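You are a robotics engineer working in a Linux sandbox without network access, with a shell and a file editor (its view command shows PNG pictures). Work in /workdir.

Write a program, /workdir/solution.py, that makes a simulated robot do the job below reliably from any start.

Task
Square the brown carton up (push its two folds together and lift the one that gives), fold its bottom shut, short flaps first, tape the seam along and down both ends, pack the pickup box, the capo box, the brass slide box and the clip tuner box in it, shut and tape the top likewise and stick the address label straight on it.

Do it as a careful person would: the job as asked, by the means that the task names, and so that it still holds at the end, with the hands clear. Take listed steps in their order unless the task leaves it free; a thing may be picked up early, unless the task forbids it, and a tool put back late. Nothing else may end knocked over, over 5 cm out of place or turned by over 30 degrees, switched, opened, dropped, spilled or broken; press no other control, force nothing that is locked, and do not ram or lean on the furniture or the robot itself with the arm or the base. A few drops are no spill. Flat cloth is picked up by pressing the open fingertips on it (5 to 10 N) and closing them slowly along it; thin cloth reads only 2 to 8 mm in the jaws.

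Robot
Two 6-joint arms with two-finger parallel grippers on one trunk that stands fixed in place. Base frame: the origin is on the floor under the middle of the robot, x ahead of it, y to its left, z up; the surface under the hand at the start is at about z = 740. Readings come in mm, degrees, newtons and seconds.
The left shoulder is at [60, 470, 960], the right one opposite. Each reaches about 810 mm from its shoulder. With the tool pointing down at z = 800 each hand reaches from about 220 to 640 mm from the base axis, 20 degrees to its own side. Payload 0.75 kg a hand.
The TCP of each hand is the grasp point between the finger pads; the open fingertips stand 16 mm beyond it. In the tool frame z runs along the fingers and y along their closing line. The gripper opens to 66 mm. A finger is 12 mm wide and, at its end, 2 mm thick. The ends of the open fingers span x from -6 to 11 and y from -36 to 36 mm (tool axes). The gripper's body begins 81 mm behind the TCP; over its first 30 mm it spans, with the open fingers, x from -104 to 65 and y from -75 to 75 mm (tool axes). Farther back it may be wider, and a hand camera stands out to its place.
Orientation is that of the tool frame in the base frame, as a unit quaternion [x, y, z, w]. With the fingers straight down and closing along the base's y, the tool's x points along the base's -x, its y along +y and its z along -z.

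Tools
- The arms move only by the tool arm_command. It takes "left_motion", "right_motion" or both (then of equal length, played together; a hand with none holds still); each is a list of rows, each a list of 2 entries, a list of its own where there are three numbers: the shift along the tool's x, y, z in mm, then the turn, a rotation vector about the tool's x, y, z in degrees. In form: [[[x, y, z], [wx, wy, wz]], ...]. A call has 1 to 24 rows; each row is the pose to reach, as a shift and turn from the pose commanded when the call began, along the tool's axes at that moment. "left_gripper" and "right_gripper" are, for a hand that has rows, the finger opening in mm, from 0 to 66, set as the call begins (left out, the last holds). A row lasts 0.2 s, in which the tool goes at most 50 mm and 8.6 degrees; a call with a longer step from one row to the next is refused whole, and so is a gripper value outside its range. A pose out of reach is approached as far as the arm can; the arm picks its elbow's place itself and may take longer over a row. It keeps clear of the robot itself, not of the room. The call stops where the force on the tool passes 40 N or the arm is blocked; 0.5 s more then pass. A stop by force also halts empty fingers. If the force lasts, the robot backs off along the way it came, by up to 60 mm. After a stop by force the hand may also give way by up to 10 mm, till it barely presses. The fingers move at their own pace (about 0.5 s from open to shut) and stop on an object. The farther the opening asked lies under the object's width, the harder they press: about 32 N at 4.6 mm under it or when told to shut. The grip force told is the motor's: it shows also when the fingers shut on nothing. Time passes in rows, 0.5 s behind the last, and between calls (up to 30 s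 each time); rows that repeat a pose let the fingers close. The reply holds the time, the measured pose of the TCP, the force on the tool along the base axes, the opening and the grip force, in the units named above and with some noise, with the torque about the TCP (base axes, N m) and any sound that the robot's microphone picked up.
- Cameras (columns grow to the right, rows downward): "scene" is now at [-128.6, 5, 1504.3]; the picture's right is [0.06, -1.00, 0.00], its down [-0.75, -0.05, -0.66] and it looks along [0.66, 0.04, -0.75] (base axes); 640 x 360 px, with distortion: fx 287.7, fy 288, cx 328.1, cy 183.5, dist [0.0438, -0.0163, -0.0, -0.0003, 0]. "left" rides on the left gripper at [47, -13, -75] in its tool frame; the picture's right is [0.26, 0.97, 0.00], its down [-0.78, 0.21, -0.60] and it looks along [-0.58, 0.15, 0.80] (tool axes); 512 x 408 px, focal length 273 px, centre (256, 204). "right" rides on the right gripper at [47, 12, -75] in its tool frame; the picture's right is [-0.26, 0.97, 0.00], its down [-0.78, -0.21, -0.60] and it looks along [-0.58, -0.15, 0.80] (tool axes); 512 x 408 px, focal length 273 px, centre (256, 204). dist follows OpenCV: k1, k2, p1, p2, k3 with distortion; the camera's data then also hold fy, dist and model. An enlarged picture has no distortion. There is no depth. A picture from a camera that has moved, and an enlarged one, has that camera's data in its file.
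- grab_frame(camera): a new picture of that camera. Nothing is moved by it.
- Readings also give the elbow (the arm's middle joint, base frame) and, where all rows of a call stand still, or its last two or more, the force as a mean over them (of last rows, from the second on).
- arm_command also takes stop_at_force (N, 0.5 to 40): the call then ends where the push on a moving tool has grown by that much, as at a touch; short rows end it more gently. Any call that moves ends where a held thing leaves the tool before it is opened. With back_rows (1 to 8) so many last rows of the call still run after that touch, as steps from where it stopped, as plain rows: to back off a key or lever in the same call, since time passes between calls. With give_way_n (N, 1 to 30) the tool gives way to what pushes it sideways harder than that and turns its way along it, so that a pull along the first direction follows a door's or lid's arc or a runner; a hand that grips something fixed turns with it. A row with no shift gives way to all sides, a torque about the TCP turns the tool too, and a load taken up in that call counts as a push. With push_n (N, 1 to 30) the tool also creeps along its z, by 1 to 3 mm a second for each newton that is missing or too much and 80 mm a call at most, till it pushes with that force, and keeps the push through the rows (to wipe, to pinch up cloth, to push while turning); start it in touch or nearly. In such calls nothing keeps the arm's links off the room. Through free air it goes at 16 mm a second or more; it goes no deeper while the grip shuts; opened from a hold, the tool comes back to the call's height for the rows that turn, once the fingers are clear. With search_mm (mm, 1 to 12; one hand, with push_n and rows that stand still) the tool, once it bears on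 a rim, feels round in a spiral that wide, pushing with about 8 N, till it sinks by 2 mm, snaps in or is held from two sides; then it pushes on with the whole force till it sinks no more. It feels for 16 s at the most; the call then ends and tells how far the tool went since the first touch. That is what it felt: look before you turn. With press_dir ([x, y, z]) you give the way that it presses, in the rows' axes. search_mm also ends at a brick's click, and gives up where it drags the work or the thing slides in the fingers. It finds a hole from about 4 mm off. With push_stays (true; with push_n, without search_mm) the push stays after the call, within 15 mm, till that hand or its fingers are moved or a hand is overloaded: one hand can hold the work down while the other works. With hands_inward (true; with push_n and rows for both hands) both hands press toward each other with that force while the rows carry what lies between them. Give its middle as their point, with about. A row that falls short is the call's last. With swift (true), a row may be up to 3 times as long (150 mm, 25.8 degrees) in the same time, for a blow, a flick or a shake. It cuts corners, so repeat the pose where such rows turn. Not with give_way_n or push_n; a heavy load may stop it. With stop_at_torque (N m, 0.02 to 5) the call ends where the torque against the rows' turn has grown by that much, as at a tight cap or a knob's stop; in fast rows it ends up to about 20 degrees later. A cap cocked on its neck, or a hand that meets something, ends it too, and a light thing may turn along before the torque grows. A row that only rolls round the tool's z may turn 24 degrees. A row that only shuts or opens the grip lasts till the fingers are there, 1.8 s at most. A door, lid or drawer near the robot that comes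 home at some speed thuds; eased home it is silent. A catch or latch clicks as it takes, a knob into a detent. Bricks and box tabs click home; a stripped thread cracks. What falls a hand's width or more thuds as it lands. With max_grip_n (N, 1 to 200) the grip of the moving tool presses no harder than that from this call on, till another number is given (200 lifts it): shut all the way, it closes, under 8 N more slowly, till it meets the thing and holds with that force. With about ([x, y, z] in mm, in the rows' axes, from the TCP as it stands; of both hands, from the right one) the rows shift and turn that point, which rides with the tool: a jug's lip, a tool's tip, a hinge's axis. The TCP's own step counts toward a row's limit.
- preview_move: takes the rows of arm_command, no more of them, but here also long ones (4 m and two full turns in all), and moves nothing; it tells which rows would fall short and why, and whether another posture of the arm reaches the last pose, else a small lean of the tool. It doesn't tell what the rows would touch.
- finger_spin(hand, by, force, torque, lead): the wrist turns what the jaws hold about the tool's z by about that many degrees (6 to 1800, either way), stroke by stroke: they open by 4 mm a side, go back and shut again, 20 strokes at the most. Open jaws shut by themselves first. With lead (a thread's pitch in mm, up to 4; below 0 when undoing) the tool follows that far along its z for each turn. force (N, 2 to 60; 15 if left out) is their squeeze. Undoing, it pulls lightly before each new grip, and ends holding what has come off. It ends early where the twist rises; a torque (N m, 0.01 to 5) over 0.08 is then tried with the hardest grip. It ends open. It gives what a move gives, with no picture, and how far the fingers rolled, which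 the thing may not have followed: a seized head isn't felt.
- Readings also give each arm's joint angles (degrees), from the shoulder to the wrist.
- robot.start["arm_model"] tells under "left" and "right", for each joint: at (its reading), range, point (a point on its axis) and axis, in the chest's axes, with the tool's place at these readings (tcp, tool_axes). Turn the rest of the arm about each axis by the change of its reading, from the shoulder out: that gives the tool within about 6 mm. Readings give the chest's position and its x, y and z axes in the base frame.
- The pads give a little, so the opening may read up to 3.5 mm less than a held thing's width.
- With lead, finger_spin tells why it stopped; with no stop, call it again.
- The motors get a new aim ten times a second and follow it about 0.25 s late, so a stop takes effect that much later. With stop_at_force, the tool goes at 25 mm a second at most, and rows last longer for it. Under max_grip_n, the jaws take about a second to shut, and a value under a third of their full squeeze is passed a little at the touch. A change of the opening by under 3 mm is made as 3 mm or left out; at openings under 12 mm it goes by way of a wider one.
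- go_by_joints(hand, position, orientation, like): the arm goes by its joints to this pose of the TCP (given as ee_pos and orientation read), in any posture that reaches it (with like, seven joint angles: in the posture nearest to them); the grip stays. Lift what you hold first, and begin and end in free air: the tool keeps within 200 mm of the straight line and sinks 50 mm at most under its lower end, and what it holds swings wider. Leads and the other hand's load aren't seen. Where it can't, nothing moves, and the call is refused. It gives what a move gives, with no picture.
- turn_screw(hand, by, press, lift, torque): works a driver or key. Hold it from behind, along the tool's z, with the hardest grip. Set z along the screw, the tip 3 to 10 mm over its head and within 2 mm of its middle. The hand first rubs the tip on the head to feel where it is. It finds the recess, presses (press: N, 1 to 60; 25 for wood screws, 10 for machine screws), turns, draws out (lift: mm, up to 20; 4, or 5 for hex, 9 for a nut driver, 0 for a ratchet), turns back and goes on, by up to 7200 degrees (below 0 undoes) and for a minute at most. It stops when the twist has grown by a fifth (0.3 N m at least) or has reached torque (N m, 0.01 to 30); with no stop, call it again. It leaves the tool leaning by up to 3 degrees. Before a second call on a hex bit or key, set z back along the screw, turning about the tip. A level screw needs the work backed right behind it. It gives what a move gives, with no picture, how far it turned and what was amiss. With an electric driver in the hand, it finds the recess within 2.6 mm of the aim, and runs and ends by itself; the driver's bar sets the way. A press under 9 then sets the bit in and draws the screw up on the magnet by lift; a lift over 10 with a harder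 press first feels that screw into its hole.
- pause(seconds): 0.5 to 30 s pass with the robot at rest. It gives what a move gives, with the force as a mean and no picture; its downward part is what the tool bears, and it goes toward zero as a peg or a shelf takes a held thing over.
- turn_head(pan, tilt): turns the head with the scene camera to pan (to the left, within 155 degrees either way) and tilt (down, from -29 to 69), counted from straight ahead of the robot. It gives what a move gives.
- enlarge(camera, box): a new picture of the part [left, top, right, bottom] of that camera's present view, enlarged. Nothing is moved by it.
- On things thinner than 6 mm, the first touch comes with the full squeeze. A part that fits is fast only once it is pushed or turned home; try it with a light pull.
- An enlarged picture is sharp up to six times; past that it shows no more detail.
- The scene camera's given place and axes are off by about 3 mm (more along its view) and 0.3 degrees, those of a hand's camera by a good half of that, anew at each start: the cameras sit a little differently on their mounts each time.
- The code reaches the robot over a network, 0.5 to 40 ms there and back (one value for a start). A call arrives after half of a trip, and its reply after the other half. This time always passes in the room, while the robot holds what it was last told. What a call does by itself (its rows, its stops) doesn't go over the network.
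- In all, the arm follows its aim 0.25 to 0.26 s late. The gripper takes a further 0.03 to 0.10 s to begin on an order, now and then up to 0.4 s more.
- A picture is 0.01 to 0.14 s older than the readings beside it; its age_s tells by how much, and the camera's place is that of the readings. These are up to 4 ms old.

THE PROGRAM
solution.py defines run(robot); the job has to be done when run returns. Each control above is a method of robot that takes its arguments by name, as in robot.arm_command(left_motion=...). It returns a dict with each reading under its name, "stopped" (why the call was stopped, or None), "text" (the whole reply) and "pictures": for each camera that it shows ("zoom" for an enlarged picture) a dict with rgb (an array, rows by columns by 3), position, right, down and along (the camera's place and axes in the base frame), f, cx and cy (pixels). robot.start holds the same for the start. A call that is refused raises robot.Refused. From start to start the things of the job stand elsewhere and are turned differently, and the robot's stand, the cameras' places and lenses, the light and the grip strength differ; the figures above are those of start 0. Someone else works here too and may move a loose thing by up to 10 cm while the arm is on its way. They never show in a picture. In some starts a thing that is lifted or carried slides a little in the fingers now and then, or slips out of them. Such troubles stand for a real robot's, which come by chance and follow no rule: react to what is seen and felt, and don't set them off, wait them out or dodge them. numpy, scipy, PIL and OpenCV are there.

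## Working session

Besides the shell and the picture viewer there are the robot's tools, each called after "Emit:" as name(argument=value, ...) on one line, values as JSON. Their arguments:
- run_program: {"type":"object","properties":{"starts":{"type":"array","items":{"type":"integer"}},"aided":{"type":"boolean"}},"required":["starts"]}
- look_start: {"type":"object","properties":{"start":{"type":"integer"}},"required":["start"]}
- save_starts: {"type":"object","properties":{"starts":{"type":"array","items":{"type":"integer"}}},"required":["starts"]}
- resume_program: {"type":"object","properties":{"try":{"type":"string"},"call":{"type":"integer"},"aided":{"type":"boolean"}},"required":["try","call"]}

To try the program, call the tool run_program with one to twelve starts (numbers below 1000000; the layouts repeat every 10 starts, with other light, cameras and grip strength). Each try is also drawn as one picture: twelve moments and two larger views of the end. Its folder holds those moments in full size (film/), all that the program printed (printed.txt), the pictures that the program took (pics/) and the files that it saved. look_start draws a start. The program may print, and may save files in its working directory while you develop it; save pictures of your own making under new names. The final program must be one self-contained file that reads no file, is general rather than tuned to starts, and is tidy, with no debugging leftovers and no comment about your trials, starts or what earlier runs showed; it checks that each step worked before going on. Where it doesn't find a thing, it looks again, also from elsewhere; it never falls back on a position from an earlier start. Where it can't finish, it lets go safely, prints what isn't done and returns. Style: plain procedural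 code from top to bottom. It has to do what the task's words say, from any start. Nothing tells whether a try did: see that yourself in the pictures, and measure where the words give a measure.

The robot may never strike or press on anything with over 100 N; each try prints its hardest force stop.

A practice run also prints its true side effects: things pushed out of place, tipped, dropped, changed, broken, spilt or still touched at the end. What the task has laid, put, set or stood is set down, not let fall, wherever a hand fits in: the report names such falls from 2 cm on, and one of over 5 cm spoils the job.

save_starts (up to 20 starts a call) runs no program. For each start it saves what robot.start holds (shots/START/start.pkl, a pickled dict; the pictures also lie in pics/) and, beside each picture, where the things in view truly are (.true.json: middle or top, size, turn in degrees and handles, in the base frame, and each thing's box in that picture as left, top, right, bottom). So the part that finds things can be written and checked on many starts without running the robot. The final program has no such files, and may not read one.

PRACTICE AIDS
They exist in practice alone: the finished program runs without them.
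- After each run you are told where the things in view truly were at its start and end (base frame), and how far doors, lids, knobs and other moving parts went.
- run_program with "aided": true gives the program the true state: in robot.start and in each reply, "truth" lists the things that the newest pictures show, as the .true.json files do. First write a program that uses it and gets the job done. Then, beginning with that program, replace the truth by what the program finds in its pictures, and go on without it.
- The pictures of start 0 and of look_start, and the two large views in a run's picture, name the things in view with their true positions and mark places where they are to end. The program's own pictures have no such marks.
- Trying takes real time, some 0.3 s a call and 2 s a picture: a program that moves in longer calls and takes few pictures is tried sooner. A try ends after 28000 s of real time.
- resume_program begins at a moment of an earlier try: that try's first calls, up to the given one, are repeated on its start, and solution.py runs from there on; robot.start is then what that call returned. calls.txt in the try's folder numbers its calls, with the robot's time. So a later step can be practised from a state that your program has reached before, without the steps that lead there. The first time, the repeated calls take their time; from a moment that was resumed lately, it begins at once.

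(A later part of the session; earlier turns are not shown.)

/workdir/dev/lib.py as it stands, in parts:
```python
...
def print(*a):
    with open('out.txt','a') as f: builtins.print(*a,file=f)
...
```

```bash
cd /workdir; cat dev/lib.py; cat dev/kin.py; cat dev/geo.py
```

```text
import sys, os, pickle, time
sys.path.insert(0,'/workdir/dev')
import numpy as np, cv2
from scipy.spatial.transform import Rotation as Rot
from geo import *
from kin import *
np.set_printoptions(precision=1,suppress=True,linewidth=160)
H=('left','right')
DOWN=np.diag([-1.,1,-1])
import builtins
def print(*a):
    with open('out.txt','a') as f: builtins.print(*a,file=f)
class G: pass
g=G()
def A(*a): return np.array(a,float)
def unit(v): v=np.asarray(v,float); return v/np.linalg.norm(v)
def tool(yaw=0,pitch=0,roll=0):
    """down, facing yaw; pitch>0 swings the fingers forward (along yaw)"""
    return Rz(yaw)@Ry(-pitch)@Rx(roll)@DOWN
def call(name,**kw):
    g.n+=1
    r=getattr(g.robot,name)(**kw)
    if 'left_ee_pos' in r: g.r=r
    if 'truth' in r and r['pictures']: g.truth={t['name'].replace('brown carton ',''):t for t in r['truth']}
    return r
def meas(h): return np.array(g.r[h+'_ee_pos']),Rot.from_quat(g.r[h+'_orientation']).as_matrix()
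def init(robot,state=None):
    g.robot=robot; g.r=robot.start; g.n=0; g.mem={}
    if 'truth' in robot.start: g.truth={t['name'].replace('brown carton ',''):t for t in robot.start['truth']}
    if isinstance(state,tuple):
        with open(f'/workdir/runs/{state[0]}/log.pkl','rb') as f:
            while 1:
                try: n,cmd,r=pickle.load(f)
                except EOFError: break
                if n<=state[1]: g.cmd=cmd; g.r=r
        g.n=state[1]
    elif state:
        d=pickle.load(open(state,'rb')); g.cmd=d['cmd']; g.n=d['n']; g.mem=d['mem']; g.r=d['r']
    else: g.cmd={h:meas(h) for h in H}
def ckpt(name):
    pickle.dump(dict(cmd=g.cmd,n=g.n,mem=g.mem,truth=getattr(g,"truth",None),r={k:v for k,v in g.r.items() if k!='pictures'}),open(f'ck_{name}.pkl','wb')); print('CKPT',name,g.n)
def jgo(h,p,R,like=None):
    kw={} if like is None else dict(like=list(map(float,like)))
    r=call('go_by_joints',hand=h,position=list(map(float,p)),orientation=Rot.from_matrix(R).as_quat().tolist(),**kw)
    g.cmd[h]=(np.array(p,float),R); 
    if r['stopped']: print('jgo stopped',r['stopped']); g.cmd[h]=meas(h)
    return r
def move(left=None,right=None,lg=None,rg=None,step=40,turn=8,hold=0,**kw):
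    ways={h:([w] if isinstance(w,tuple) else list(w)) for h,w in (('left',left),('right',right)) if w is not None}
    for h,gr in (('left',lg),('right',rg)):
        if gr is not None and h not in ways: ways[h]=[g.cmd[h]]
    n=max(len(w) for w in ways.values())
    for h in ways: ways[h]=[g.cmd[h]]+ways[h]+[ways[h][-1]]*(n-len(ways[h]))
    rows={h:[] for h in ways}
    for i in range(n):
        k=1; seg={}
        for h,w in ways.items():
            (p0,R0),(p1,R1)=w[i],w[i+1]; p0=np.array(p0,float); p1=np.array(p1,float); rv=Rot.from_matrix(R0.T@R1).as_rotvec()
            seg[h]=(p0,R0,p1,rv); k=max(k,int(np.ceil(np.linalg.norm(p1-p0)/step)),int(np.ceil(np.degrees(np.linalg.norm(rv))/turn)))
        for h,(p0,R0,p1,rv) in seg.items():
            rows[h]+=[(p0+(p1-p0)*j/k,R0@Rot.from_rotvec(rv*j/k).as_matrix()) for j in range(1,k+1)]
    for h in rows: rows[h]+=[rows[h][-1]]*hold
    N=len(next(iter(rows.values())))
    for a in range(0,N,24):
        args=dict(kw)
        for h,rw in rows.items():
            p0,R0=g.cmd[h]
            args[h+'_motion']=[[(R0.T@(p-p0)).tolist(),Rot.from_matrix(R0.T@R).as_rotvec(degrees=True).tolist()] for p,R in rw[a:a+24]]
        if a==0:
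            if lg is not None: args['left_gripper']=lg
            if rg is not None: args['right_gripper']=rg
        r=call('arm_command',**args)
        for h,rw in rows.items(): g.cmd[h]=rw[a:a+24][-1]
        if not r['stopped'] and 'push_n' not in kw:
            with open('log.pkl','ab') as f: pickle.dump((g.n,dict(g.cmd),{k:v for k,v in r.items() if k not in('pictures','text')}),f)
        short=[h for h in rows if any(k.startswith(h+' hand out of reach') for k in r)]
        if short:
            for h in rows: g.cmd[h]=meas(h)
            r['stopped']='short'
        if r['stopped']:
            print('  STOP',r['stopped'])
            for h in rows: g.cmd[h]=meas(h)
            break
    extra=[k for k in r if not any(k.startswith(x) for x in ('left_','right_','chest','head','time_s','text','stopped','pictures','truth','left joints','right joints','stops so'))]
    for k in extra: print('  NOTE',k,':',r[k])
    return r
def settle(left=None,right=None,n=2,tol=1.0):
    for _ in range(n):
        w={}
        for h,t in (('left',left),('right',right)):
            if t is None: continue
            p,R=meas(h); e=t[0]-p; dR=t[1]@R.T
            if np.linalg.norm(e)>tol or Rot.from_matrix(dR).magnitude()>0.01: w[h]=(g.cmd[h][0]+e,dR@g.cmd[h][1])
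        if not w: return
        move(**w)
def goto(left=None,right=None,n=2,**kw):
    r=move(left,right,**kw)
    if not r['stopped']: settle(*[None if w is None else (w if isinstance(w,tuple) else w[-1]) for w in (left,right)],n=n)
def rep(tag='',hs=H):
    s=f'[{g.n}] {tag}'
    for h in hs:
        p,R=meas(h); c,Rc=g.cmd[h]
        s+=f" | {h[0]} p{p} e{p-c} r{Rot.from_matrix(R@Rc.T).as_rotvec(degrees=True)} F{np.array(g.r[h+'_force'])} gap{g.r[h+'_finger_gap']}"
    print(s)
def snap(cam='scene'): return call('grab_frame',camera=cam)['pictures'][cam]
def zoom(X,w=200,cam='scene',pic=None):
    if pic is None:
        if not hasattr(g,'scene'): g.scene=snap()
        pic=g.scene
    u=project(pic,X); hh,ww=pic['rgb'].shape[:2]; h=w*hh/ww
    u=np.clip(u,[w/2,h/2],[ww-w/2,hh-h/2])
    return call('enlarge',camera=cam,box=[int(u[0]-w/2),int(u[1]-h/2),int(u[0]+w/2),int(u[1]+h/2)])['pictures']['zoom']
def head(pan,tilt):
    call('turn_head',pan=pan,tilt=tilt); g.scene=snap(); return g.scene
def tru():
    t=g.truth; s=''
    for k,v in t.items():
        if 'now' in v: s+=f" {''.join(w[0] for w in k.split())}={v['now']:.0f}"
    c=t.get('brown carton')
    print('   T',s,'| carton',c and (c['centre'],c['yaw'],c['tilt']),'| inside',t.get('inside',{}).get('top'))
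KJ=A(80,250,250,60,100,20)
def jac(h,q):
    p,R,_,_=fk(h,q); J=np.zeros((6,6))
    for i in range(6):
        d=np.zeros(6); d[i]=1e-3; p2,R2,_,_=fk(h,q+d)
        J[:3,i]=(p2-p)/1000/np.radians(1e-3); J[3:,i]=Rot.from_matrix(R2@R.T).as_rotvec()/np.radians(1e-3)
    return J
def qnow(h): return np.array(g.r[h+'_joint angles'])[[0,1,3,4,5,6]]
def near_ik(h,p,R):
    c=ik(h,p,R); q=qnow(h)
    return min(c,key=lambda x:abs(x-q).sum()) if c else None
def lean(h,pose,F,at=(0,0,16)):
    """commanded pose for which the tool at pose exerts F at the tool point at"""
    p,R=pose; q=near_ik(h,p,R)
    w=np.r_[F,np.cross(R@A(*at)/1000,F)]
    p2,R2,_,_=fk(h,q+np.degrees(jac(h,q).T@w/KJ)); return p2,R2
def sh(h,d): return (g.cmd[h][0]+d,g.cmd[h][1])
def tip(X,R): return (np.array(X,float)-16*R[:,2],R)
up=A(0,0,1)
def hz(a): return A(np.cos(np.radians(a)),np.sin(np.radians(a)),0)
def gunR(d,lean):
    X=-(up*np.cos(np.radians(lean))+d*np.sin(np.radians(lean))); Z=np.cross(up,d); return np.column_stack([X,np.cross(Z,X),Z])
def comp(a,b): return (a[0]+a[1]@b[0],a[1]@b[1])
def inv(a): return (-a[1].T@a[0],a[1].T)
def gun_true():
    t=g.truth['red tape gun']; R=Rz(t['yaw']); return (A(*t['centre'])+R@A(141.5,-50.5,0),R)
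def q7(q): return [q[0],q[1],0,q[2],q[3],q[4],q[5]]
def follow(h,poses,q):
    out=[]
    for p,R in poses:
        c=ik(h,p,R)
        if not c: return None
        n=min(c,key=lambda x:abs(x-q).sum())
        if out and abs(n-q).max()>60: return None
        q=n; out.append(q)
    return np.array(out)
def jstart(h,poses):
    best=None
    for q in ik(h,*poses[0]):
        Q=follow(h,poses,q)
        if Q is None: continue
        m=min((Q-LIM[:,0]).min(),(LIM[:,1]-Q).min(),abs(Q[:,4]).min())
        if best is None or m>best[0]: best=(m,Q)
    print('jstart margin',best[0],best[1][0],best[1][-1])
    return jgo(h,*poses[0],like=q7(best[1][0]))
def qcmd(h): return near_ik(h,*g.cmd[h])
def jrows(h,q0,q1,step=5):
    n=max(1,int(np.ceil(max(abs(q1-q0).max(),abs((q1-q0)[:3]).max()*1.5)/step)))
    return [fk(h,q0+(q1-q0)*k/n)[:2] for k in range(1,n+1)]
def jmove(h,qs,step=5,**kw):
    q=qcmd(h); rows=[]
    for t in qs: rows+=jrows(h,q,np.array(t,float),step); q=np.array(t,float)
    return move(**{h:rows},step=49,turn=8.5,**kw)
def ikp(h,p,R,sg=1):
    import kin
    L=kin.LIM.copy(); kin.LIM[:]=[[-999,999]]*6; c=ik(h,p,R); kin.LIM[:]=L
    return [q for q in c if q[4]*sg>0][0]
CAM={'left':(A(47,-13,-75),np.column_stack([unit(A(.26,.97,0)),unit(A(-.78,.21,-.6)),unit(A(-.58,.15,.8))])),
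     'right':(A(47,12,-75),np.column_stack([unit(A(-.26,.97,0)),unit(A(-.78,-.21,-.6)),unit(A(-.58,-.15,.8))]))}
for h in H:
    U,_,Vt=np.linalg.svd(CAM[h][1]); CAM[h]=(CAM[h][0],U@Vt)
def campose(h,C,X,roll=0):
    a=unit(np.array(X,float)-C); r=unit(np.cross(a,up)); R=np.column_stack([r,np.cross(a,r),a])@Rz(roll)
    return comp((np.array(C,float),R),inv(CAM[h]))
def watch(h,C,X):
    best=None
    for roll in range(0,360,15):
        P=campose(h,C,X,roll)
        for q in ik(h,*P):
            m=min((q-LIM[:,0]).min(),(LIM[:,1]-q).min(),abs(q[4])*2,40)-0.05*abs(q-qnow(h)).sum()-0.1*min(roll,360-roll)
            if q[4]>0 and (best is None or m>best[0]): best=(m,q,roll)
    print('watch',best); jmove(h,[best[1]])
def upright(pic):
    r=pic['right']; d=pic['down']; a=np.degrees(np.arctan2(-r[2],-d[2])); im=pic['rgb']; hh,ww=im.shape[:2]
    return cv2.warpAffine(im,cv2.getRotationMatrix2D((ww/2,hh/2),-a,1),(ww,hh))
def see(h,X,w=250,tag=''):
    pic=snap(h); z=zoom(X,w,h,pic); cv2.imwrite(f'v{g.n:03d}{tag}.png',upright(z)[...,::-1])
from scipy.optimize import least_squares
def gun_pose(R0):
    t=g.truth['red tape gun']; c=A(*t['centre']); v=A(*t['handles'][0])-c
    def f(w):
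        R=Rot.from_rotvec(w).as_matrix()@R0
        return np.r_[R@A(-93.8,-16.9,0)-v,(np.degrees(np.arccos(R[2,2]))-t['tilt'])*1.6,((np.degrees(np.arctan2(R[1,0],R[0,0]))-t['yaw']+180)%360-180)*1.6*np.hypot(R[0,0],R[1,0]),w*.5]
    R=Rot.from_rotvec(least_squares(f,np.zeros(3)).x).as_matrix()@R0
    return c+R@A(141.5,-50.5,0),R
def both(ws,**kw): return move(**{h:[w[h] for w in ws] for h in H},**kw)
def pads(C,u,a,out,F,al0=35,half=123):
    al=al0*np.cos(np.radians(a))-10*abs(np.sin(np.radians(a)))
    d=Rot.from_rotvec(u*np.radians(a)).apply(-up); w={}
    for h,s in (('left',1),('right',-1)):
        z=s*u*np.cos(np.radians(al))+d*np.sin(np.radians(al)); x=unit(d-z*(d@z)); R=np.column_stack([x,np.cross(z,x),z])
        w[h]=tip(C-s*u*(half+out+3),R)
        if F: w[h]=lean(h,w[h],s*u*F)
    return w
def frame(z,y): z=unit(z); y=unit(y-z*(y@z)); return np.column_stack([np.cross(y,z),y,z])
def rotv(ax,a): return Rot.from_rotvec(unit(ax)*np.radians(a)).as_matrix()
def margin(Q): return min((Q-LIM[:,0]).min(),(LIM[:,1]-Q).min(),abs(Q[:,4]).min(),Q[:,2].min()-30)
def plan(h,poses,flip=True):
    best=None
    for f in ((0,180) if flip else (0,)):
        P=[(p,R@Rz(f)) for p,R in poses]
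        for q in ik(h,*P[0]):
            Q=follow(h,P,q)
            if Q is not None and q[4]>0 and (best is None or margin(Q)>best[0]): best=(margin(Q),P,Q)
    print('plan',h,best[0].round(),best[2][0],best[2][-1]); return best[1],best[2]
def flaps():
    t=g.truth; c=t.get('brown carton',{}); print('   T',' '.join(f"{''.join(w[0] for w in k.split())}={v['now']:.0f}" for k,v in t.items() if 'now' in v and (abs(v['now'])>1.5) and k not in('left wall','back wall')),'|',c.get('centre'),c.get('yaw'),c.get('tilt'),*[v for k,v in t.items() if 'tape' in k and 'gun' not in k])
def T(name): return g.truth[name]
def box(side='bottom'):
    """centre at long hinge level, u (front wall axis), v from visible truth"""
    t=g.truth; c=t['brown carton']; u=hz(c['yaw'])
    return None,u,np.cross(up,u)
def fold(h,Hg,d,sl,end,look,pinch=True,a1=45,gap=40):
    """Hg hinge point, d inward, sl: horizontal vector along hinge * sin(slant), fingers point along it"""
    n=lambda a:up*np.cos(np.radians(a))+d*np.sin(np.radians(a))
    c=np.sqrt(1-sl@sl); sg=np.sign(np.cross(d,-up)@-sl)
    def ori(t): return frame(-n(t)*c+sl,sg*n(t+90))
    def pose(a,rho=72): return (Hg+rho*n(a)+(rho-72)*0,ori(a))
    def fp(a,t,o=0):
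        R=ori(t); return (Hg+57*n(a)-(2+o)*n(a+90)+gap/2*n(t+90)-16*R[:,2],R)
    way=[fp(a,max(0,a1+5-(a-a1-5)*1.2)) for a in range(a1+5,end+1,5)]
    if pinch:
        P,Q=plan(h,[(pose(0)[0]-ori(0)[:,2]*55,ori(0)),pose(0)]+[pose(a) for a in range(0,a1+1,15)]+way,flip=False)
        jmove(h,[ikp(h,P[0][0]+A(0,0,40)-unit(sl)*60,P[0][1]),Q[0]],**{h[0]+'g':50})
        goto(**{h:P[0]}); move(**{h:sh(h,P[1][0]-P[0][0])},step=15); settle(**{h:P[1]},n=1)
        off=g.cmd[h][0]-P[1][0]-3*up; o=lambda p:(p[0]+off,p[1])
        move(**{h[0]+'g':0},hold=3)
        move(**{h:[o(pose(b)) for b in range(5,a1+1,5)]},step=10); rep('45',[h]); look()
    else:
        o=lambda p:p; way=[fp(a,0) for a in range(50,end+1,5)]
        jmove(h,[ikp(h,way[0][0]+A(0,0,110),way[0][1])],**{h[0]+'g':gap}); goto(**{h:(way[0][0]+up*30-d*10,way[0][1])})
    move(**{h:[o(p) for p in way],h[0]+'g':gap},step=10,hold=2); rep('end',[h]); look()
    move(**{h:[sh(h,up*60),sh(h,up*150-unit(sl)*50)]},step=15); look()
def geo():
    I,u,v=box(); a=g.truth.get('right wall',g.truth.get('left wall',{'now':88}))['now']; w=rotv(up,a)@u
    F=A(*T('brown carton')['centre']); C=F+85*w; C[2]=F[2]+47; return C,u,w
def ramp(h,Hg,d,sl,end,look,t0=48,L=28,V=4,stops=(20,40,60,90)):
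    n=lambda a:up*np.cos(np.radians(a))+d*np.sin(np.radians(a))
    c=np.sqrt(1-sl@sl); sg=np.sign(np.cross(d,-up)@-sl)
    def pose(a,dz=0):
        t=np.interp(a,[40,100],[t0,0]); R=frame(-n(t)*c+sl,sg*n(t+90)); b=max(a,t+22)
        return tip(Hg+85*n(a)-L*n(b)-3*n(b+90)+up*dz,R)
    As=list(range(0,end+1,5))
    P,Q=plan(h,[pose(0,25)]+[pose(a) for a in As],flip=False)
    jmove(h,[ikp(h,P[0][0]+A(0,0,40)-unit(sl)*60,P[0][1]),Q[0]],**{h[0]+'g':0})
    goto(**{h:P[0]}); off=g.cmd[h][0]-P[0][0]-3*up; rep('ready',[h]); look()
    way=[lean(h,(p[0]+off,p[1]),-up*V+d*1.5) for p in P[1:]]
    i=0
    for s in list(stops)+[end]:
        j=As.index(s)+1
        if j>i: move(**{h:way[i:j]},step=8,hold=1); rep(str(s),[h]); look()
        i=j
    move(**{h:[sh(h,up*60),sh(h,up*160-unit(sl)*50)]},step=15); look()
GRIP=(A(-188,33.6,0),tool(180,-42))
def getgun():
    G=(A(516,-443,769)+Rz(5)@A(141.5,-50.5,0),Rz(5)); g.mem['gun0']=G; jmove('right',[ikp('right',A(300,-450,1100),tool(0))],rg=66)
    P=comp(G,(GRIP[0],Rz(3)@GRIP[1])); q=ikp('right',*P)
    qa=ikp('right',P[0]+up*90,P[1]); qa[3:]=q[3:]
    qb=ikp('right',P[0]+up*200,P[1]); qb[3:]=q[3:]
    jmove('right',[qb,qa]); goto(right=(P[0]+up*35,P[1])); goto(right=P,step=10)
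    move(rg=0,hold=5); jmove('right',[qa,qb],step=3); g.mem['grip']=GRIP
def regrip():
    if 'red tape gun' not in g.truth: snap()
    if 'red tape gun' not in g.truth: print('no gun',list(g.truth)); return
    G=gun_pose(comp(meas('right'),inv(g.mem['grip']))[1]); g.mem['grip']=comp(inv(G),meas('right')); return G
def gunp(S,d,ln,F=None):
    P=comp((S,gunR(d,ln)),g.mem['grip'])
    return P if F is None else lean('right',P,F+up*5.5,at=inv(g.mem['grip'])[0])
def gunrep(C,u,tag=''):
    if 'red tape gun' not in g.truth: print('   no gun',tag); return
    G=gun_pose(comp(meas('right'),inv(g.mem['grip']))[1]); v=np.cross(up,u); X=G[0]-C; a=-G[1][:,0]
    print(f'  [{g.n}] {tag} roller',A(X@u,X@v,X[2]),'lean',round(np.degrees(np.arctan2(-a@u,a[2]))),'axle',round(np.degrees(np.arcsin(G[1][2,2]))),round(np.degrees(np.arcsin(G[1][:,2]@u))),'F',np.array(g.r['right_force']))
def reach(h,poses,gap,high=60):
    """go over the first pose and settle there; returns the offset to add to later poses"""
    P,Q=plan(h,poses,flip=False)
    jmove(h,[ikp(h,P[0][0]+up*high,P[0][1]),Q[0]],**{h[0]+'g':gap}); goto(**{h:P[0]})
    return g.cmd[h][0]-P[0][0]-3*up
def arcpt(Hg,d,a,rho): return Hg+rho*(up*np.cos(np.radians(a))+d*np.sin(np.radians(a)))
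def putgun():
    G=g.mem['gun0']; P=comp(G,g.mem['grip']); P=(P[0],Rz(8)@P[1]); q=ikp('right',*P)
    qa=ikp('right',P[0]+up*90,P[1]); qa[3:]=q[3:]
    qb=ikp('right',P[0]+up*220,P[1]); qb[3:]=q[3:]
    jmove('right',[qb,qa],step=4); goto(right=(P[0]+up*35,P[1]),n=1); move(right=sh('right',-up*30),step=8,hold=1); move(rg=66,hold=3); move(right=sh('right',up*30)); jmove('right',[qa,qb])
def press(h,d,F,to=None,n=8,**kw):
    """push along d with F; the creep is added to the commanded pose from the readings"""
    R=g.cmd[h][1]
    return move(**{h:to or g.cmd[h]},hold=n,push_n=F,press_dir=(R.T@d).tolist(),**kw)
def near_ik(h,p,R):
    q=qnow(h); c=[ikp(h,p,R,s) for s in (1,-1)]; c=[q+(x-q+180)%360-180 for x in c]
    return min(c,key=lambda x:abs(x-q).sum())
def sync(h): jgo(h,*meas(h),like=g.r[h+'_joint angles'])
def padp(C,yaw,a,al,h,half=124,F=0):
    u=hz(yaw); s=1 if h=='left' else -1; d=rotv(u,a)@-up
    z=s*u*np.cos(np.radians(al))+d*np.sin(np.radians(al)); x=-unit(d-z*(d@z))
    P=tip(C-s*u*(half+3),np.column_stack([x,np.cross(z,x),z]))
    return lean(h,P,s*u*F+up*.6) if F else P
def padp(C,az,a,al,h,out=0,F=0):
    e=hz(az); s=1 if h=='left' else -1; d=rotv(e,a)@-up; side=rotv(e,a-180)@np.cross(up,e)
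    z=s*e*np.cos(np.radians(al))+d*np.sin(np.radians(al)); x=-unit(d-z*(d@z))
    P=tip(C-s*e*(128+out)-s*8.6*side,np.column_stack([x,np.cross(z,x),z]))
    return lean(h,P,s*e*F+up*.6) if F else P
import numpy as np
from scipy.spatial.transform import Rotation as Rot
def Rz(a): return Rot.from_euler('z',a,degrees=True).as_matrix()
def Ry(a): return Rot.from_euler('y',a,degrees=True).as_matrix()
def Rx(a): return Rot.from_euler('x',a,degrees=True).as_matrix()
SG={'left':-1,'right':1}
L1,L2,L3,OFF=305.9,300.0,199.7,11.3
LIM=np.array([[-175,175],[-104,70],[2,178],[-175,175],[-105,126],[-175,175]])
def fk(hand,q):
    q=np.array(q,float)
    if len(q)==7: q=q[[0,1,3,4,5,6]]
    s=SG[hand]; S=np.array([60,-470*s,960.])
    R=Rz(s*q[0]); E=S+R@Ry(q[1]+OFF)@[0,0,L1]
    R=R@Ry(q[1]+q[2]); W=E+R@[0,0,L2]
    R=R@Rz(s*q[3])@Ry(q[4])@Rz(s*q[5])
    return W+R@[0,0,L3],R,E,W
def ik(hand,p,R):
    s=SG[hand]; S=np.array([60,-470*s,960.]); W=np.array(p)-R[:,2]*L3-S
    d=np.linalg.norm(W)
    if d>L1+L2-0.01 : return []
    q1=np.degrees(np.arctan2(W[1],W[0])); el=np.degrees(np.arctan2(np.hypot(W[0],W[1]),W[2]))
    a=np.degrees(np.arccos(np.clip((L1**2+d*d-L2**2)/(2*L1*d),-1,1))); b=np.degrees(np.arccos(np.clip((L2**2+d*d-L1**2)/(2*L2*d),-1,1)))
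    q2=el-a-OFF; q4=el+b-q2
    M=(Rz(q1)@Ry(q2+q4)).T@R
    q6=np.degrees(np.arccos(np.clip(M[2,2],-1,1))); q5=np.degrees(np.arctan2(M[1,2],M[0,2])); q7=np.degrees(np.arctan2(M[2,1],-M[2,0]))
    w=lambda a:(a+180)%360-180
    out=[]
    for c in ((q5,q6,q7),(w(q5+180),-q6,w(q7+180))):
        q=np.array([s*q1,q2,q4,s*c[0],c[1],s*c[2]])
        if np.all(q>=LIM[:,0]) and np.all(q<=LIM[:,1]): out.append(q)
    return out
if __name__=='__main__':
    import pickle
    for s in range(4):
        d=pickle.load(open(f'/workdir/shots/{s}/start.pkl','rb'))
        for h in ('left','right'):
            p,R,E,W=fk(h,d[h+'_joint angles']); Rm=Rot.from_quat(d[h+'_orientation']).as_matrix()
            print(np.round(p-d[h+'_ee_pos'],1),np.round(Rot.from_matrix(Rm.T@R).as_rotvec(degrees=True),1),np.round(E-d[h+'_elbow'],1),np.round(ik(h,d[h+'_ee_pos'],Rm),1),d[h+'_joint angles'])
    p,R,E,W=fk('right',[-15.4, 42.7, 0.0, 65.0, 20.7, 74.7, -91.2]); print(p,Rot.from_matrix(R).as_quat(),'[588.1, -544.9, 861.2] [-0.563, 0.808, 0.12, 0.126]')
import numpy as np, cv2, pickle, json
from scipy.spatial.transform import Rotation as Rot
def load_pic(path):
    from PIL import Image
    d=json.load(open(path[:-4]+'.json'))
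    d={k:(np.array(v,float) if isinstance(v,list) else v) for k,v in d.items()}
    d['rgb']=np.array(Image.open(path).convert('RGB')); return d
def project(pic,X):
    d=np.asarray(X,float)-pic['position']; z=d@pic['along']
    x,y=(d@pic['right'])/z,(d@pic['down'])/z
    if pic.get('dist') is not None:
        k1,k2,p1,p2,k3=pic['dist']; r2=np.minimum(x*x+y*y,3); g=1+k1*r2+k2*r2**2+k3*r2**3
        x,y=x*g+2*p1*x*y+p2*(r2+2*x*x), y*g+p1*(r2+2*y*y)+2*p2*x*y
    return np.stack([pic['cx']+pic['f']*x,pic['cy']+pic.get('fy',pic['f'])*y],-1)
def ray(pic,u):
    u=np.asarray(u,float)
    x=(u[...,0]-pic['cx'])/pic['f']; y=(u[...,1]-pic['cy'])/pic.get('fy',pic['f'])
    if pic.get('dist') is not None:
        k1,k2,p1,p2,k3=pic['dist']; x0,y0=x,y
        for _ in range(8):
            r2=x*x+y*y; g=1+k1*r2+k2*r2**2+k3*r2**3
            x,y=(x0-2*p1*x*y-p2*(r2+2*x*x))/g,(y0-p1*(r2+2*y*y)-2*p2*x*y)/g
    return x[...,None]*pic['right']+y[...,None]*pic['down']+pic['along']
def onplane(pic,u,z):
    d=ray(pic,u); return pic['position']+d*((z-pic['position'][2])/d[...,2])[...,None]
def top(pic,z,xr,yr,res):
    xs=np.arange(xr[1],xr[0],-res); ys=np.arange(yr[1],yr[0],-res)
    X,Y=np.meshgrid(xs,ys,indexing='ij'); u=project(pic,np.stack([X,Y,np.full_like(X,z)],-1).astype(float)).astype(np.float32)
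    return cv2.remap(pic['rgb'],u[...,0],u[...,1],cv2.INTER_CUBIC)
```

```bash
cd /workdir; for f in dev/exp_standup.py dev/exp_hold.py dev/exp_shut.py dev/exp_flip.py dev/exp_label.py dev/dry.py dev/o.sh dev/m.py dev/v.sh solution.py; do echo "=== $f"; cat $f; done; ls runs | tail -5; ls shots shots/0 shots/0/pics
```

```text
=== dev/exp_standup.py
import sys; sys.path.insert(0,'/workdir/dev')
from lib import *
def look(): zoom(A(450,-30,880),280); flaps()
def run(robot):
    init(robot,'/workdir/runs/026_start0/ck_square.pkl')
    C=A(452,-81,740); yaw=-74; C1=A(430,-70,740); yaw1=-40; sl=np.radians(40)
    def hand(b,k=0,dz=12,back=0):
        f=np.sin(np.radians(b)); y=yaw+(yaw1-yaw)*k; u=hz(y); v=np.cross(up,u)
        E=(C+135*np.cross(up,hz(yaw)))*(1-f)+(C1-87*v)*f
        Q=rotv(u,-b); z=Q@(v*np.cos(sl)+u*np.sin(sl))
        return (E+Q@(-247*v+174*up-25*u)+up*dz-z*back,frame(z,Q@up))
    P,Q=plan('left',[hand(0,0,0,65),hand(0,0,0)]+[hand(b) for b in range(0,91,10)]+[hand(90,k/4) for k in range(1,5)]+[hand(90,1,0),hand(90,1,0,70)])
    move(right=sh('right',A(-60,-260,120)))
    jmove('left',[ikp('left',P[0][0]+A(-50,60,120),P[0][1]),ikp('left',P[0][0]+A(-30,20,20),P[0][1]),Q[0]],lg=60); goto(left=P[0]); rep('before',['left']); look()
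    goto(left=P[1],step=15); move(lg=0,hold=4); rep('pinch',['left']); look()
    for a,b in ((2,7),(7,12),(12,16),(16,17)):
        move(left=P[a:b],step=15,turn=5,hold=1); rep('',['left']); look()
    ckpt('held')
    move(lg=50,hold=3); look(); move(left=P[17],step=15); move(left=sh('left',A(-60,200,30))); look(); ckpt('stand')
=== dev/exp_hold.py
import sys; sys.path.insert(0,'/workdir/dev')
from lib import *
def look(): zoom(A(450,-60,940),200); flaps()
def run(robot):
    init(robot,'/workdir/runs/038_start0/ck_short.pkl'); look()
    C,u,w=geo(); v=np.cross(up,u)
    def hold(z,t=38):
        n=lambda a:up*np.cos(np.radians(a))-u*np.sin(np.radians(a))
        R=frame(-n(t)*.975+v*.22,n(t+90))
        if R[:,0]@v>0: R=R@Rz(180)
        return tip(C+62*u+48*v+up*z+34.5*n(t+90),R)
    P,Q=plan('left',[(hold(z)[0]-u*b,hold(z)[1]) for z,b in ((105,25),(70,5),(35,0),(0,0))],flip=False)
    Hg=C-85*w+4*up+75*u
    n=lambda a:up*np.cos(np.radians(a))+v*np.sin(np.radians(a))
    az=np.degrees(np.arctan2(v[1],v[0]))+25
    def push(a,dz=0):
        p=np.interp(a,[30,90],[95,45]); R=tool(az,p)
        E=Hg+85*n(a); dd=np.interp(a,[45,65],[25,-18])
        under=tool(az,p-0)[:,2]*np.cos(.21)-tool(az,p)[:,0]*np.sin(.21)
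        X=E+(under*dd if dd>0 else n(a)*dd)-R[:,0]*7+up*dz
        return tip(X,R)
    P2,Q2=plan('right',[push(0,25)]+[push(a) for a in range(0,91,5)],flip=False)
    jmove('left',[ikp('left',P[0][0]+A(-50,50,60),P[0][1]),Q[0]],lg=66); goto(left=P[0]); off=g.cmd['left'][0]-P[0][0]-3*up; look()
    move(left=[(p[0]+off,p[1]) for p in P[1:3]],step=10); rep('',['left']); look()
    move(left=lean('left',(P[3][0]+off,P[3][1]),-4*up),step=10); rep('',['left']); look(); ckpt('hold')
    jmove('right',[ikp('right',P2[0][0]+A(-30,-90,50),P2[0][1]),Q2[0]],rg=0); goto(right=P2[0]); off=g.cmd['right'][0]-P2[0][0]-3*up; rep('',['right']); look()
    way=[lean('right',(p[0]+off,p[1]),-up*5+v*1.5) for p in P2[1:]]
    move(right=way[:4],step=8,hold=1); rep('',['right']); look()
    move(right=way[4:8],step=8,hold=1); rep('',['right']); look()
    move(left=[sh('left',up*50),sh('left',up*110-u*25),sh('left',up*170-u*120)],step=15); look()
    move(right=way[8:13],step=8,hold=1); rep('',['right']); look()
    move(right=way[13:],step=8,hold=1); rep('',['right']); look(); ckpt('front')
=== dev/exp_shut.py
import sys; sys.path.insert(0,'/workdir/dev')
from lib import *
def look(): zoom(A(430,-140,940),260); flaps()
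def run(robot):
    init(robot,'/workdir/runs/042_start0/ck_long.pkl'); look()
    C,u,v=geo(); yaw=T('brown carton')['yaw']; C[2]=930
    move(left=sh('left',-u*80+up*60))
    R=tool(yaw+115,35); P=[tip(arcpt(C-85*v+70*u,v,a,62),R) for a in range(30,91,10)]
    off=reach('right',P,0)
    move(right=[lean('right',(p+off,R),-up*8*i/6) for i,(p,R) in enumerate(P)],step=8,hold=1); rep('front',['right']); look()
    C,u,v=geo(); yaw=T('brown carton')['yaw']; C[2]=930
    R=tool(yaw,45); P=[tip(arcpt(C+85*v-60*u,-v,a,60)-25*v,R) for a in range(10,91,10)]
    off=reach('left',[(P[0][0]+up*50,R)]+P,50)
    W=[lean('left',(p+off,R),-up*9*i/8) for i,(p,R) in enumerate(P)]
    for w in (W[:3],W[3:6],W[6:]): move(left=w,step=8,hold=1); rep('back',['left']); look()
    move(right=[sh('right',up*50),sh('right',up*120-v*100)],left=sh('left',-up*6)); rep(); look(); ckpt('shut')
    getgun(); look(); ckpt('gun')
    C,u,v=geo(); C[2]=928; g.mem['C']=(C,u)
    S=C+u*(122+12+25)-up*50
    P,Q=plan('right',[gunp(S+up*60+u*20,-u,0),gunp(S,-u,-10)],flip=False)
    jmove('right',[Q[0]]); goto(right=P[1]); look(); regrip(); gunrep(C,u); goto(right=gunp(S,-u,-10)); look(); gunrep(C,u); ckpt('start')
=== dev/exp_flip.py
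import sys; sys.path.insert(0,'/workdir/dev')
from lib import *
def look(tag='',w=150):
    zoom(A(340,-60,900),w); gunrep(C,u,tag); flaps()
def run(robot):
    global C,u
    init(robot,'/workdir/runs/054_start0/ck_edge.pkl'); C,u=g.mem['C']; v=np.cross(up,u)
    off=A(7.2,-1.2,-3.7)-v*24
    def P(x,z,ln,F): p,R=gunp(C+u*x+up*z,-u,ln,F); return (p+off,R)
    move(right=P(-134,-25,70,3*u),step=5,turn=3,hold=1); look('F3')
    press('right',u,5,n=10); look('pressed')
    press('right',u,5,sh('right',-up*40),n=2,step=4); look('down')
    S=comp(g.cmd['right'],inv(g.mem['grip']))[0]
    for l in (45,35,25):
        r=move(right=gunp(S,-u,l),turn=3,hold=1)
        if 'snap' in r.get('heard',''): break
    move(right=[sh('right',-u*60),sh('right',-u*60+up*130)],step=15); sync('right'); move(right=sh('right',A(30,-250,20))); look('away')
    move(left=[sh('left',up*80),sh('left',up*130+A(-60,200,0))]); look()
    putgun(); look('',260); ckpt('taped')
    C,u,v=geo(); az=T('brown carton')['yaw']-36; C[2]=928-60
    w=lambda *a,**k:{h:padp(*a,h=h,**k) for h in H}
    for h in H:
        P,Q=plan(h,[padp(C+up*100,az,180,-35,h,out=60)],flip=False); jmove(h,[ikp(h,A(300,330 if h=='left' else -400,1100),tool(0)),Q[0]],**{h[0]+'g':50})
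    goto(**w(C,az,180,-35,out=45),step=15); look('',260); rep()
    off={h:g.cmd[h][0]-padp(C,az,180,-35,h,out=45)[0] for h in H}; print(off)
    def go(ws,**k): both([{h:(x[h][0]+off[h],x[h][1]) for h in H} for x in ws],**k)
    go([w(C,az,180,-35),w(C,az,180,-35,F=8)],step=6,hold=2); rep('sq'); look('',260)
    Cm=A(420,-30,950); go([w(C+up*60,az,180,-35,F=8)],step=10,hold=1); rep('up'); look('',260); C+=up*60
    go([w(C+(Cm-C)*t,az+(-85-az)*t,180,-35+20*t,F=8) for t in np.linspace(0,1,5)],step=15,turn=4); rep('yaw'); look('',260)
    for r in ((180,90),(90,0)): go([w(Cm,-85,a,15*np.cos(np.radians(a)),F=8) for a in np.linspace(*r,10)],step=15,turn=6); rep('roll'); look('',260)
    C1=A(440,-30,800); go([w(Cm+(C1-Cm)*t,-85,0,15+30*min(1,t*1.5),F=8) for t in np.linspace(0,1,8)],step=10,turn=4,hold=2); rep('down'); look('',260)
    go([w(C1,-85,0,45,out=40),w(C1+up*100,-85,0,45,out=80)],step=10); look('',260); ckpt('flipped')
=== dev/exp_label.py
import sys; sys.path.insert(0,'/workdir/dev')
from lib import *
def look(tag):
    zoom(L0,110); t=g.truth.get('address label'); d=t and A(*t['centre'])-L0; print('  L',tag,t and (A(d@u,d@v,d[2]),t['yaw'],t['tilt']),g.truth.get('brown carton',{}).get('centre'))
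def run(robot):
    global L0,u,v
    init(robot,'/workdir/runs/057_start0/ck_label.pkl')
    head(0,45); u=hz(-61); v=np.cross(up,u); L0=A(385,-75,928.5)
    R=frame(hz(-88)*np.cos(np.radians(23))-up*np.sin(np.radians(23)),up)
    P,Q=plan('left',[tip(L0-60*u+up*80,R),tip(L0-35*u+up*70,R)],flip=False)
    jmove('left',[Q[0]],step=3); goto(left=P[1],step=10); look('over')
    for x,z in ((-38,45),(-43,20),(-45,6)): goto(left=tip(L0+x*u+up*z,R),step=8,n=1); look(z)
    ckpt('laid')
    Rr=tool(75,20); o=reach('right',[tip(L0+38*u+up*30,Rr)],0)
    move(right=lean('right',tip(L0+38*u+o,Rr),-8*up),step=8,hold=2); look('pressed')
    move(lg=14,hold=3); look('open')
    move(left=sh('left',-hz(-88)*40),step=6,hold=1); look('out')
    move(left=sh('left',-hz(-88)*60+up*40),step=15); look('away')
    move(right=sh('right',-u*80),step=8,hold=1); look('wiped')
    move(right=[sh('right',up*50),sh('right',up*80-v*150)]); look('end')
=== dev/dry.py
#!/usr/bin/env python3
"""dry run of solution.py with ideal arms; argv[1] = checkpoint (for truth and joints)"""
import sys,os,pickle,runpy,builtins; sys.path.insert(0,'/workdir/dev')
os.makedirs('/tmp/dry',exist_ok=True); os.chdir('/tmp/dry')
if os.path.exists('out.txt'): os.remove('out.txt')
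from lib import *
import lib
st=pickle.load(open('/workdir/shots/0/start.pkl','rb')); ck=pickle.load(open('/workdir/'+sys.argv[1],'rb'))
truth=ck.get('truth') or {'brown carton':dict(centre=[385,-143,876],yaw=-42,tilt=90),'right wall':dict(now=88),'inside':dict(top=[443,-79,921])}
truth.setdefault('red tape gun',dict(centre=[516,-443,769],yaw=5,tilt=0,handles=[[424,-468,769]]))
lib.gun_pose=lambda R0: comp(meas('right'),inv(g.mem['grip']))
class Fake:
    def __init__(s):
        s.r=dict(ck['r']); s.r['pictures']={}; s.r['stopped']=None; s.start=dict(s.r); s.cmd=dict(ck['cmd']); s.r.pop('truth',None)
    def pic(s,k): r=dict(s.r); r['pictures']={k:st['pictures']['scene']}; r['truth']=[dict(v,name=n) for n,v in truth.items()]; return r
    def grab_frame(s,camera): return s.pic(camera)
    def enlarge(s,camera,box): return s.pic('zoom')
    def pause(s,**k): return dict(s.r)
    def turn_head(s,**k): return dict(s.r)
    def put(s,h,p,R,q=None):
        q0=np.array(s.r[h+'_joint angles'])[[0,1,3,4,5,6]] if q is None else np.array(q)[[0,1,3,4,5,6]]; c=ik(h,p,R)
        if not c: builtins.print('!! out of reach',h,p,'call',g.n); return False
        n=min(c,key=lambda x:abs(x-q0).sum())
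        if q is None and abs(n-q0).max()>35: builtins.print('!! jump',h,q0,n,'call',g.n)
        s.r[h+'_joint angles']=q7(n); s.r[h+'_ee_pos']=list(p); s.r[h+'_orientation']=list(Rot.from_matrix(R).as_quat()); s.cmd[h]=(p,R); return True
    def arm_command(s,**k):
        for h in H:
            p0,R0=s.cmd[h]
            for d,w in k.get(h+'_motion',[]):
                if not s.put(h,p0+R0@d,R0@Rot.from_rotvec(w,degrees=True).as_matrix()): raise SystemExit
        return dict(s.r)
    def go_by_joints(s,hand,position,orientation,like=None):
        s.put(hand,np.array(position),Rot.from_quat(orientation).as_matrix(),like or s.r[hand+'_joint angles']); return dict(s.r)
try: runpy.run_path('/workdir/solution.py')['run'](Fake()); builtins.print('dry ok')
finally: os.system('grep -E "^(plan|watch|jstart)" out.txt')
=== dev/o.sh
#!/bin/bash
# o.sh [cols scale pattern]: print last run's out.txt and montage its pictures
cd /workdir; D=$(ls -d runs/* | sort -V | tail -1); echo $D; cat $D/out.txt 2>/dev/null
[ -n "$1" ] && dev/m.py tmp/a.png $1 $2 $(ls $D/pics/*${3:-zoom}*.png | sort -V)
exit 0
=== dev/m.py
#!/usr/bin/env python3
"""montage: m.py out cols scale files..."""
import sys
from PIL import Image, ImageDraw
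out=sys.argv[1]; cols=int(sys.argv[2]); sc=float(sys.argv[3]); fs=sys.argv[4:]
ims=[Image.open(f).convert('RGB') for f in fs]
w=int(max(i.width for i in ims)*sc); h=int(max(i.height for i in ims)*sc)
rows=(len(ims)+cols-1)//cols
M=Image.new('RGB',(w*cols,h*rows))
for k,(i,f) in enumerate(zip(ims,fs)):
    i=i.resize((int(i.width*sc),int(i.height*sc)),Image.LANCZOS)
    d=ImageDraw.Draw(i); t=f.split('/')[-1][:-4]; d.rectangle([0,0,6*len(t)+4,11],fill=(0,0,0)); d.text((2,0),t,fill=(255,255,0))
    M.paste(i,((k%cols)*w,(k//cols)*h))
M.save(out)
=== dev/v.sh
#!/bin/bash
cd /workdir; D=$(ls -d runs/* | sort -V | tail -1); echo $D; cat $D/out.txt 2>/dev/null | cut -c1-240
dev/m.py tmp/a.png ${1:-3} ${2:-1} $(find $D -name 'v[0-9]*.png' | sort -V)
=== solution.py
import sys; sys.path.insert(0,'/workdir/dev')
from lib import *
def look(tag):
    zoom(L0,110); t=g.truth.get('address label'); d=t and A(*t['centre'])-L0; print('  L',tag,t and (A(d@u,d@v,d[2]),t['yaw'],t['tilt']),g.truth.get('brown carton',{}).get('centre'))
def run(robot):
    global L0,u,v
    init(robot,'/workdir/runs/057_start0/ck_label.pkl')
    head(0,45); u=hz(-61); v=np.cross(up,u); L0=A(385,-75,928.5)
    R=frame(hz(-88)*np.cos(np.radians(23))-up*np.sin(np.radians(23)),up)
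    P,Q=plan('left',[tip(L0-60*u+up*80,R),tip(L0-35*u+up*70,R)],flip=False)
    jmove('left',[Q[0]],step=3); goto(left=P[1],step=10); look('over')
    for x,z in ((-38,45),(-43,20),(-45,6)): goto(left=tip(L0+x*u+up*z,R),step=8,n=1); look(z)
    ckpt('laid')
    Rr=tool(75,20); o=reach('right',[tip(L0+38*u+up*30,Rr)],0)
    move(right=lean('right',tip(L0+38*u+o,Rr),-8*up),step=8,hold=2); look('pressed')
    move(lg=14,hold=3); look('open')
    move(left=sh('left',-hz(-88)*40),step=6,hold=1); look('out')
    move(left=sh('left',-hz(-88)*60+up*40),step=15); look('away')
    move(right=sh('right',-u*80),step=8,hold=1); look('wiped')
    move(right=[sh('right',up*50),sh('right',up*80-v*150)]); look('end')
054_start0
055_start0
056_start0
057_start0
058_start0
shots:
0
1
2
3
4
5
6
7
8
9

shots/0:
pics
start.pkl

shots/0/pics:
000_left.json
000_left.png
000_left.true.json
000_right.json
000_right.png
000_right.true.json
000_scene.json
000_scene.png
000_scene.true.json
```

View /workdir/start0/pics/000_scene.png

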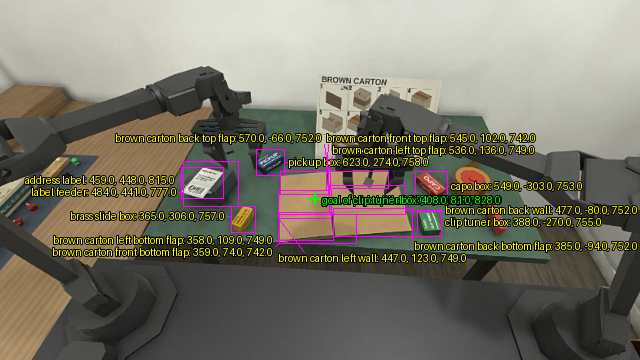

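```bash
cd /workdir; dev/m.py tmp/a.png 3 1 shots/0/pics/000_left.png shots/0/pics/000_right.png shots/3/pics/000_left.png shots/3/pics/000_right.png shots/6/pics/000_left.png shots/6/pics/000_right.png; cat shots/0/pics/000_left.json; echo; python3 -c "
import json
for t in json.load(open('shots/0/pics/000_scene.true.json')): print(t)
" | cut -c1-260; python3 -c "import cv2;print(cv2.__version__, hasattr(cv2,'SIFT_create'))"
```

```text
{"position": [293.0, 231.5, 1109.3], "right": [-0.2548, 0.9669, 0.0159], "down": [0.785, 0.1972, 0.5872], "along": [0.5647, 0.1621, -0.8093], "f": 272.9, "cx": 256.0, "cy": 204.0, "age_s": 0.04}
time_s
things
4.12.0 True
```

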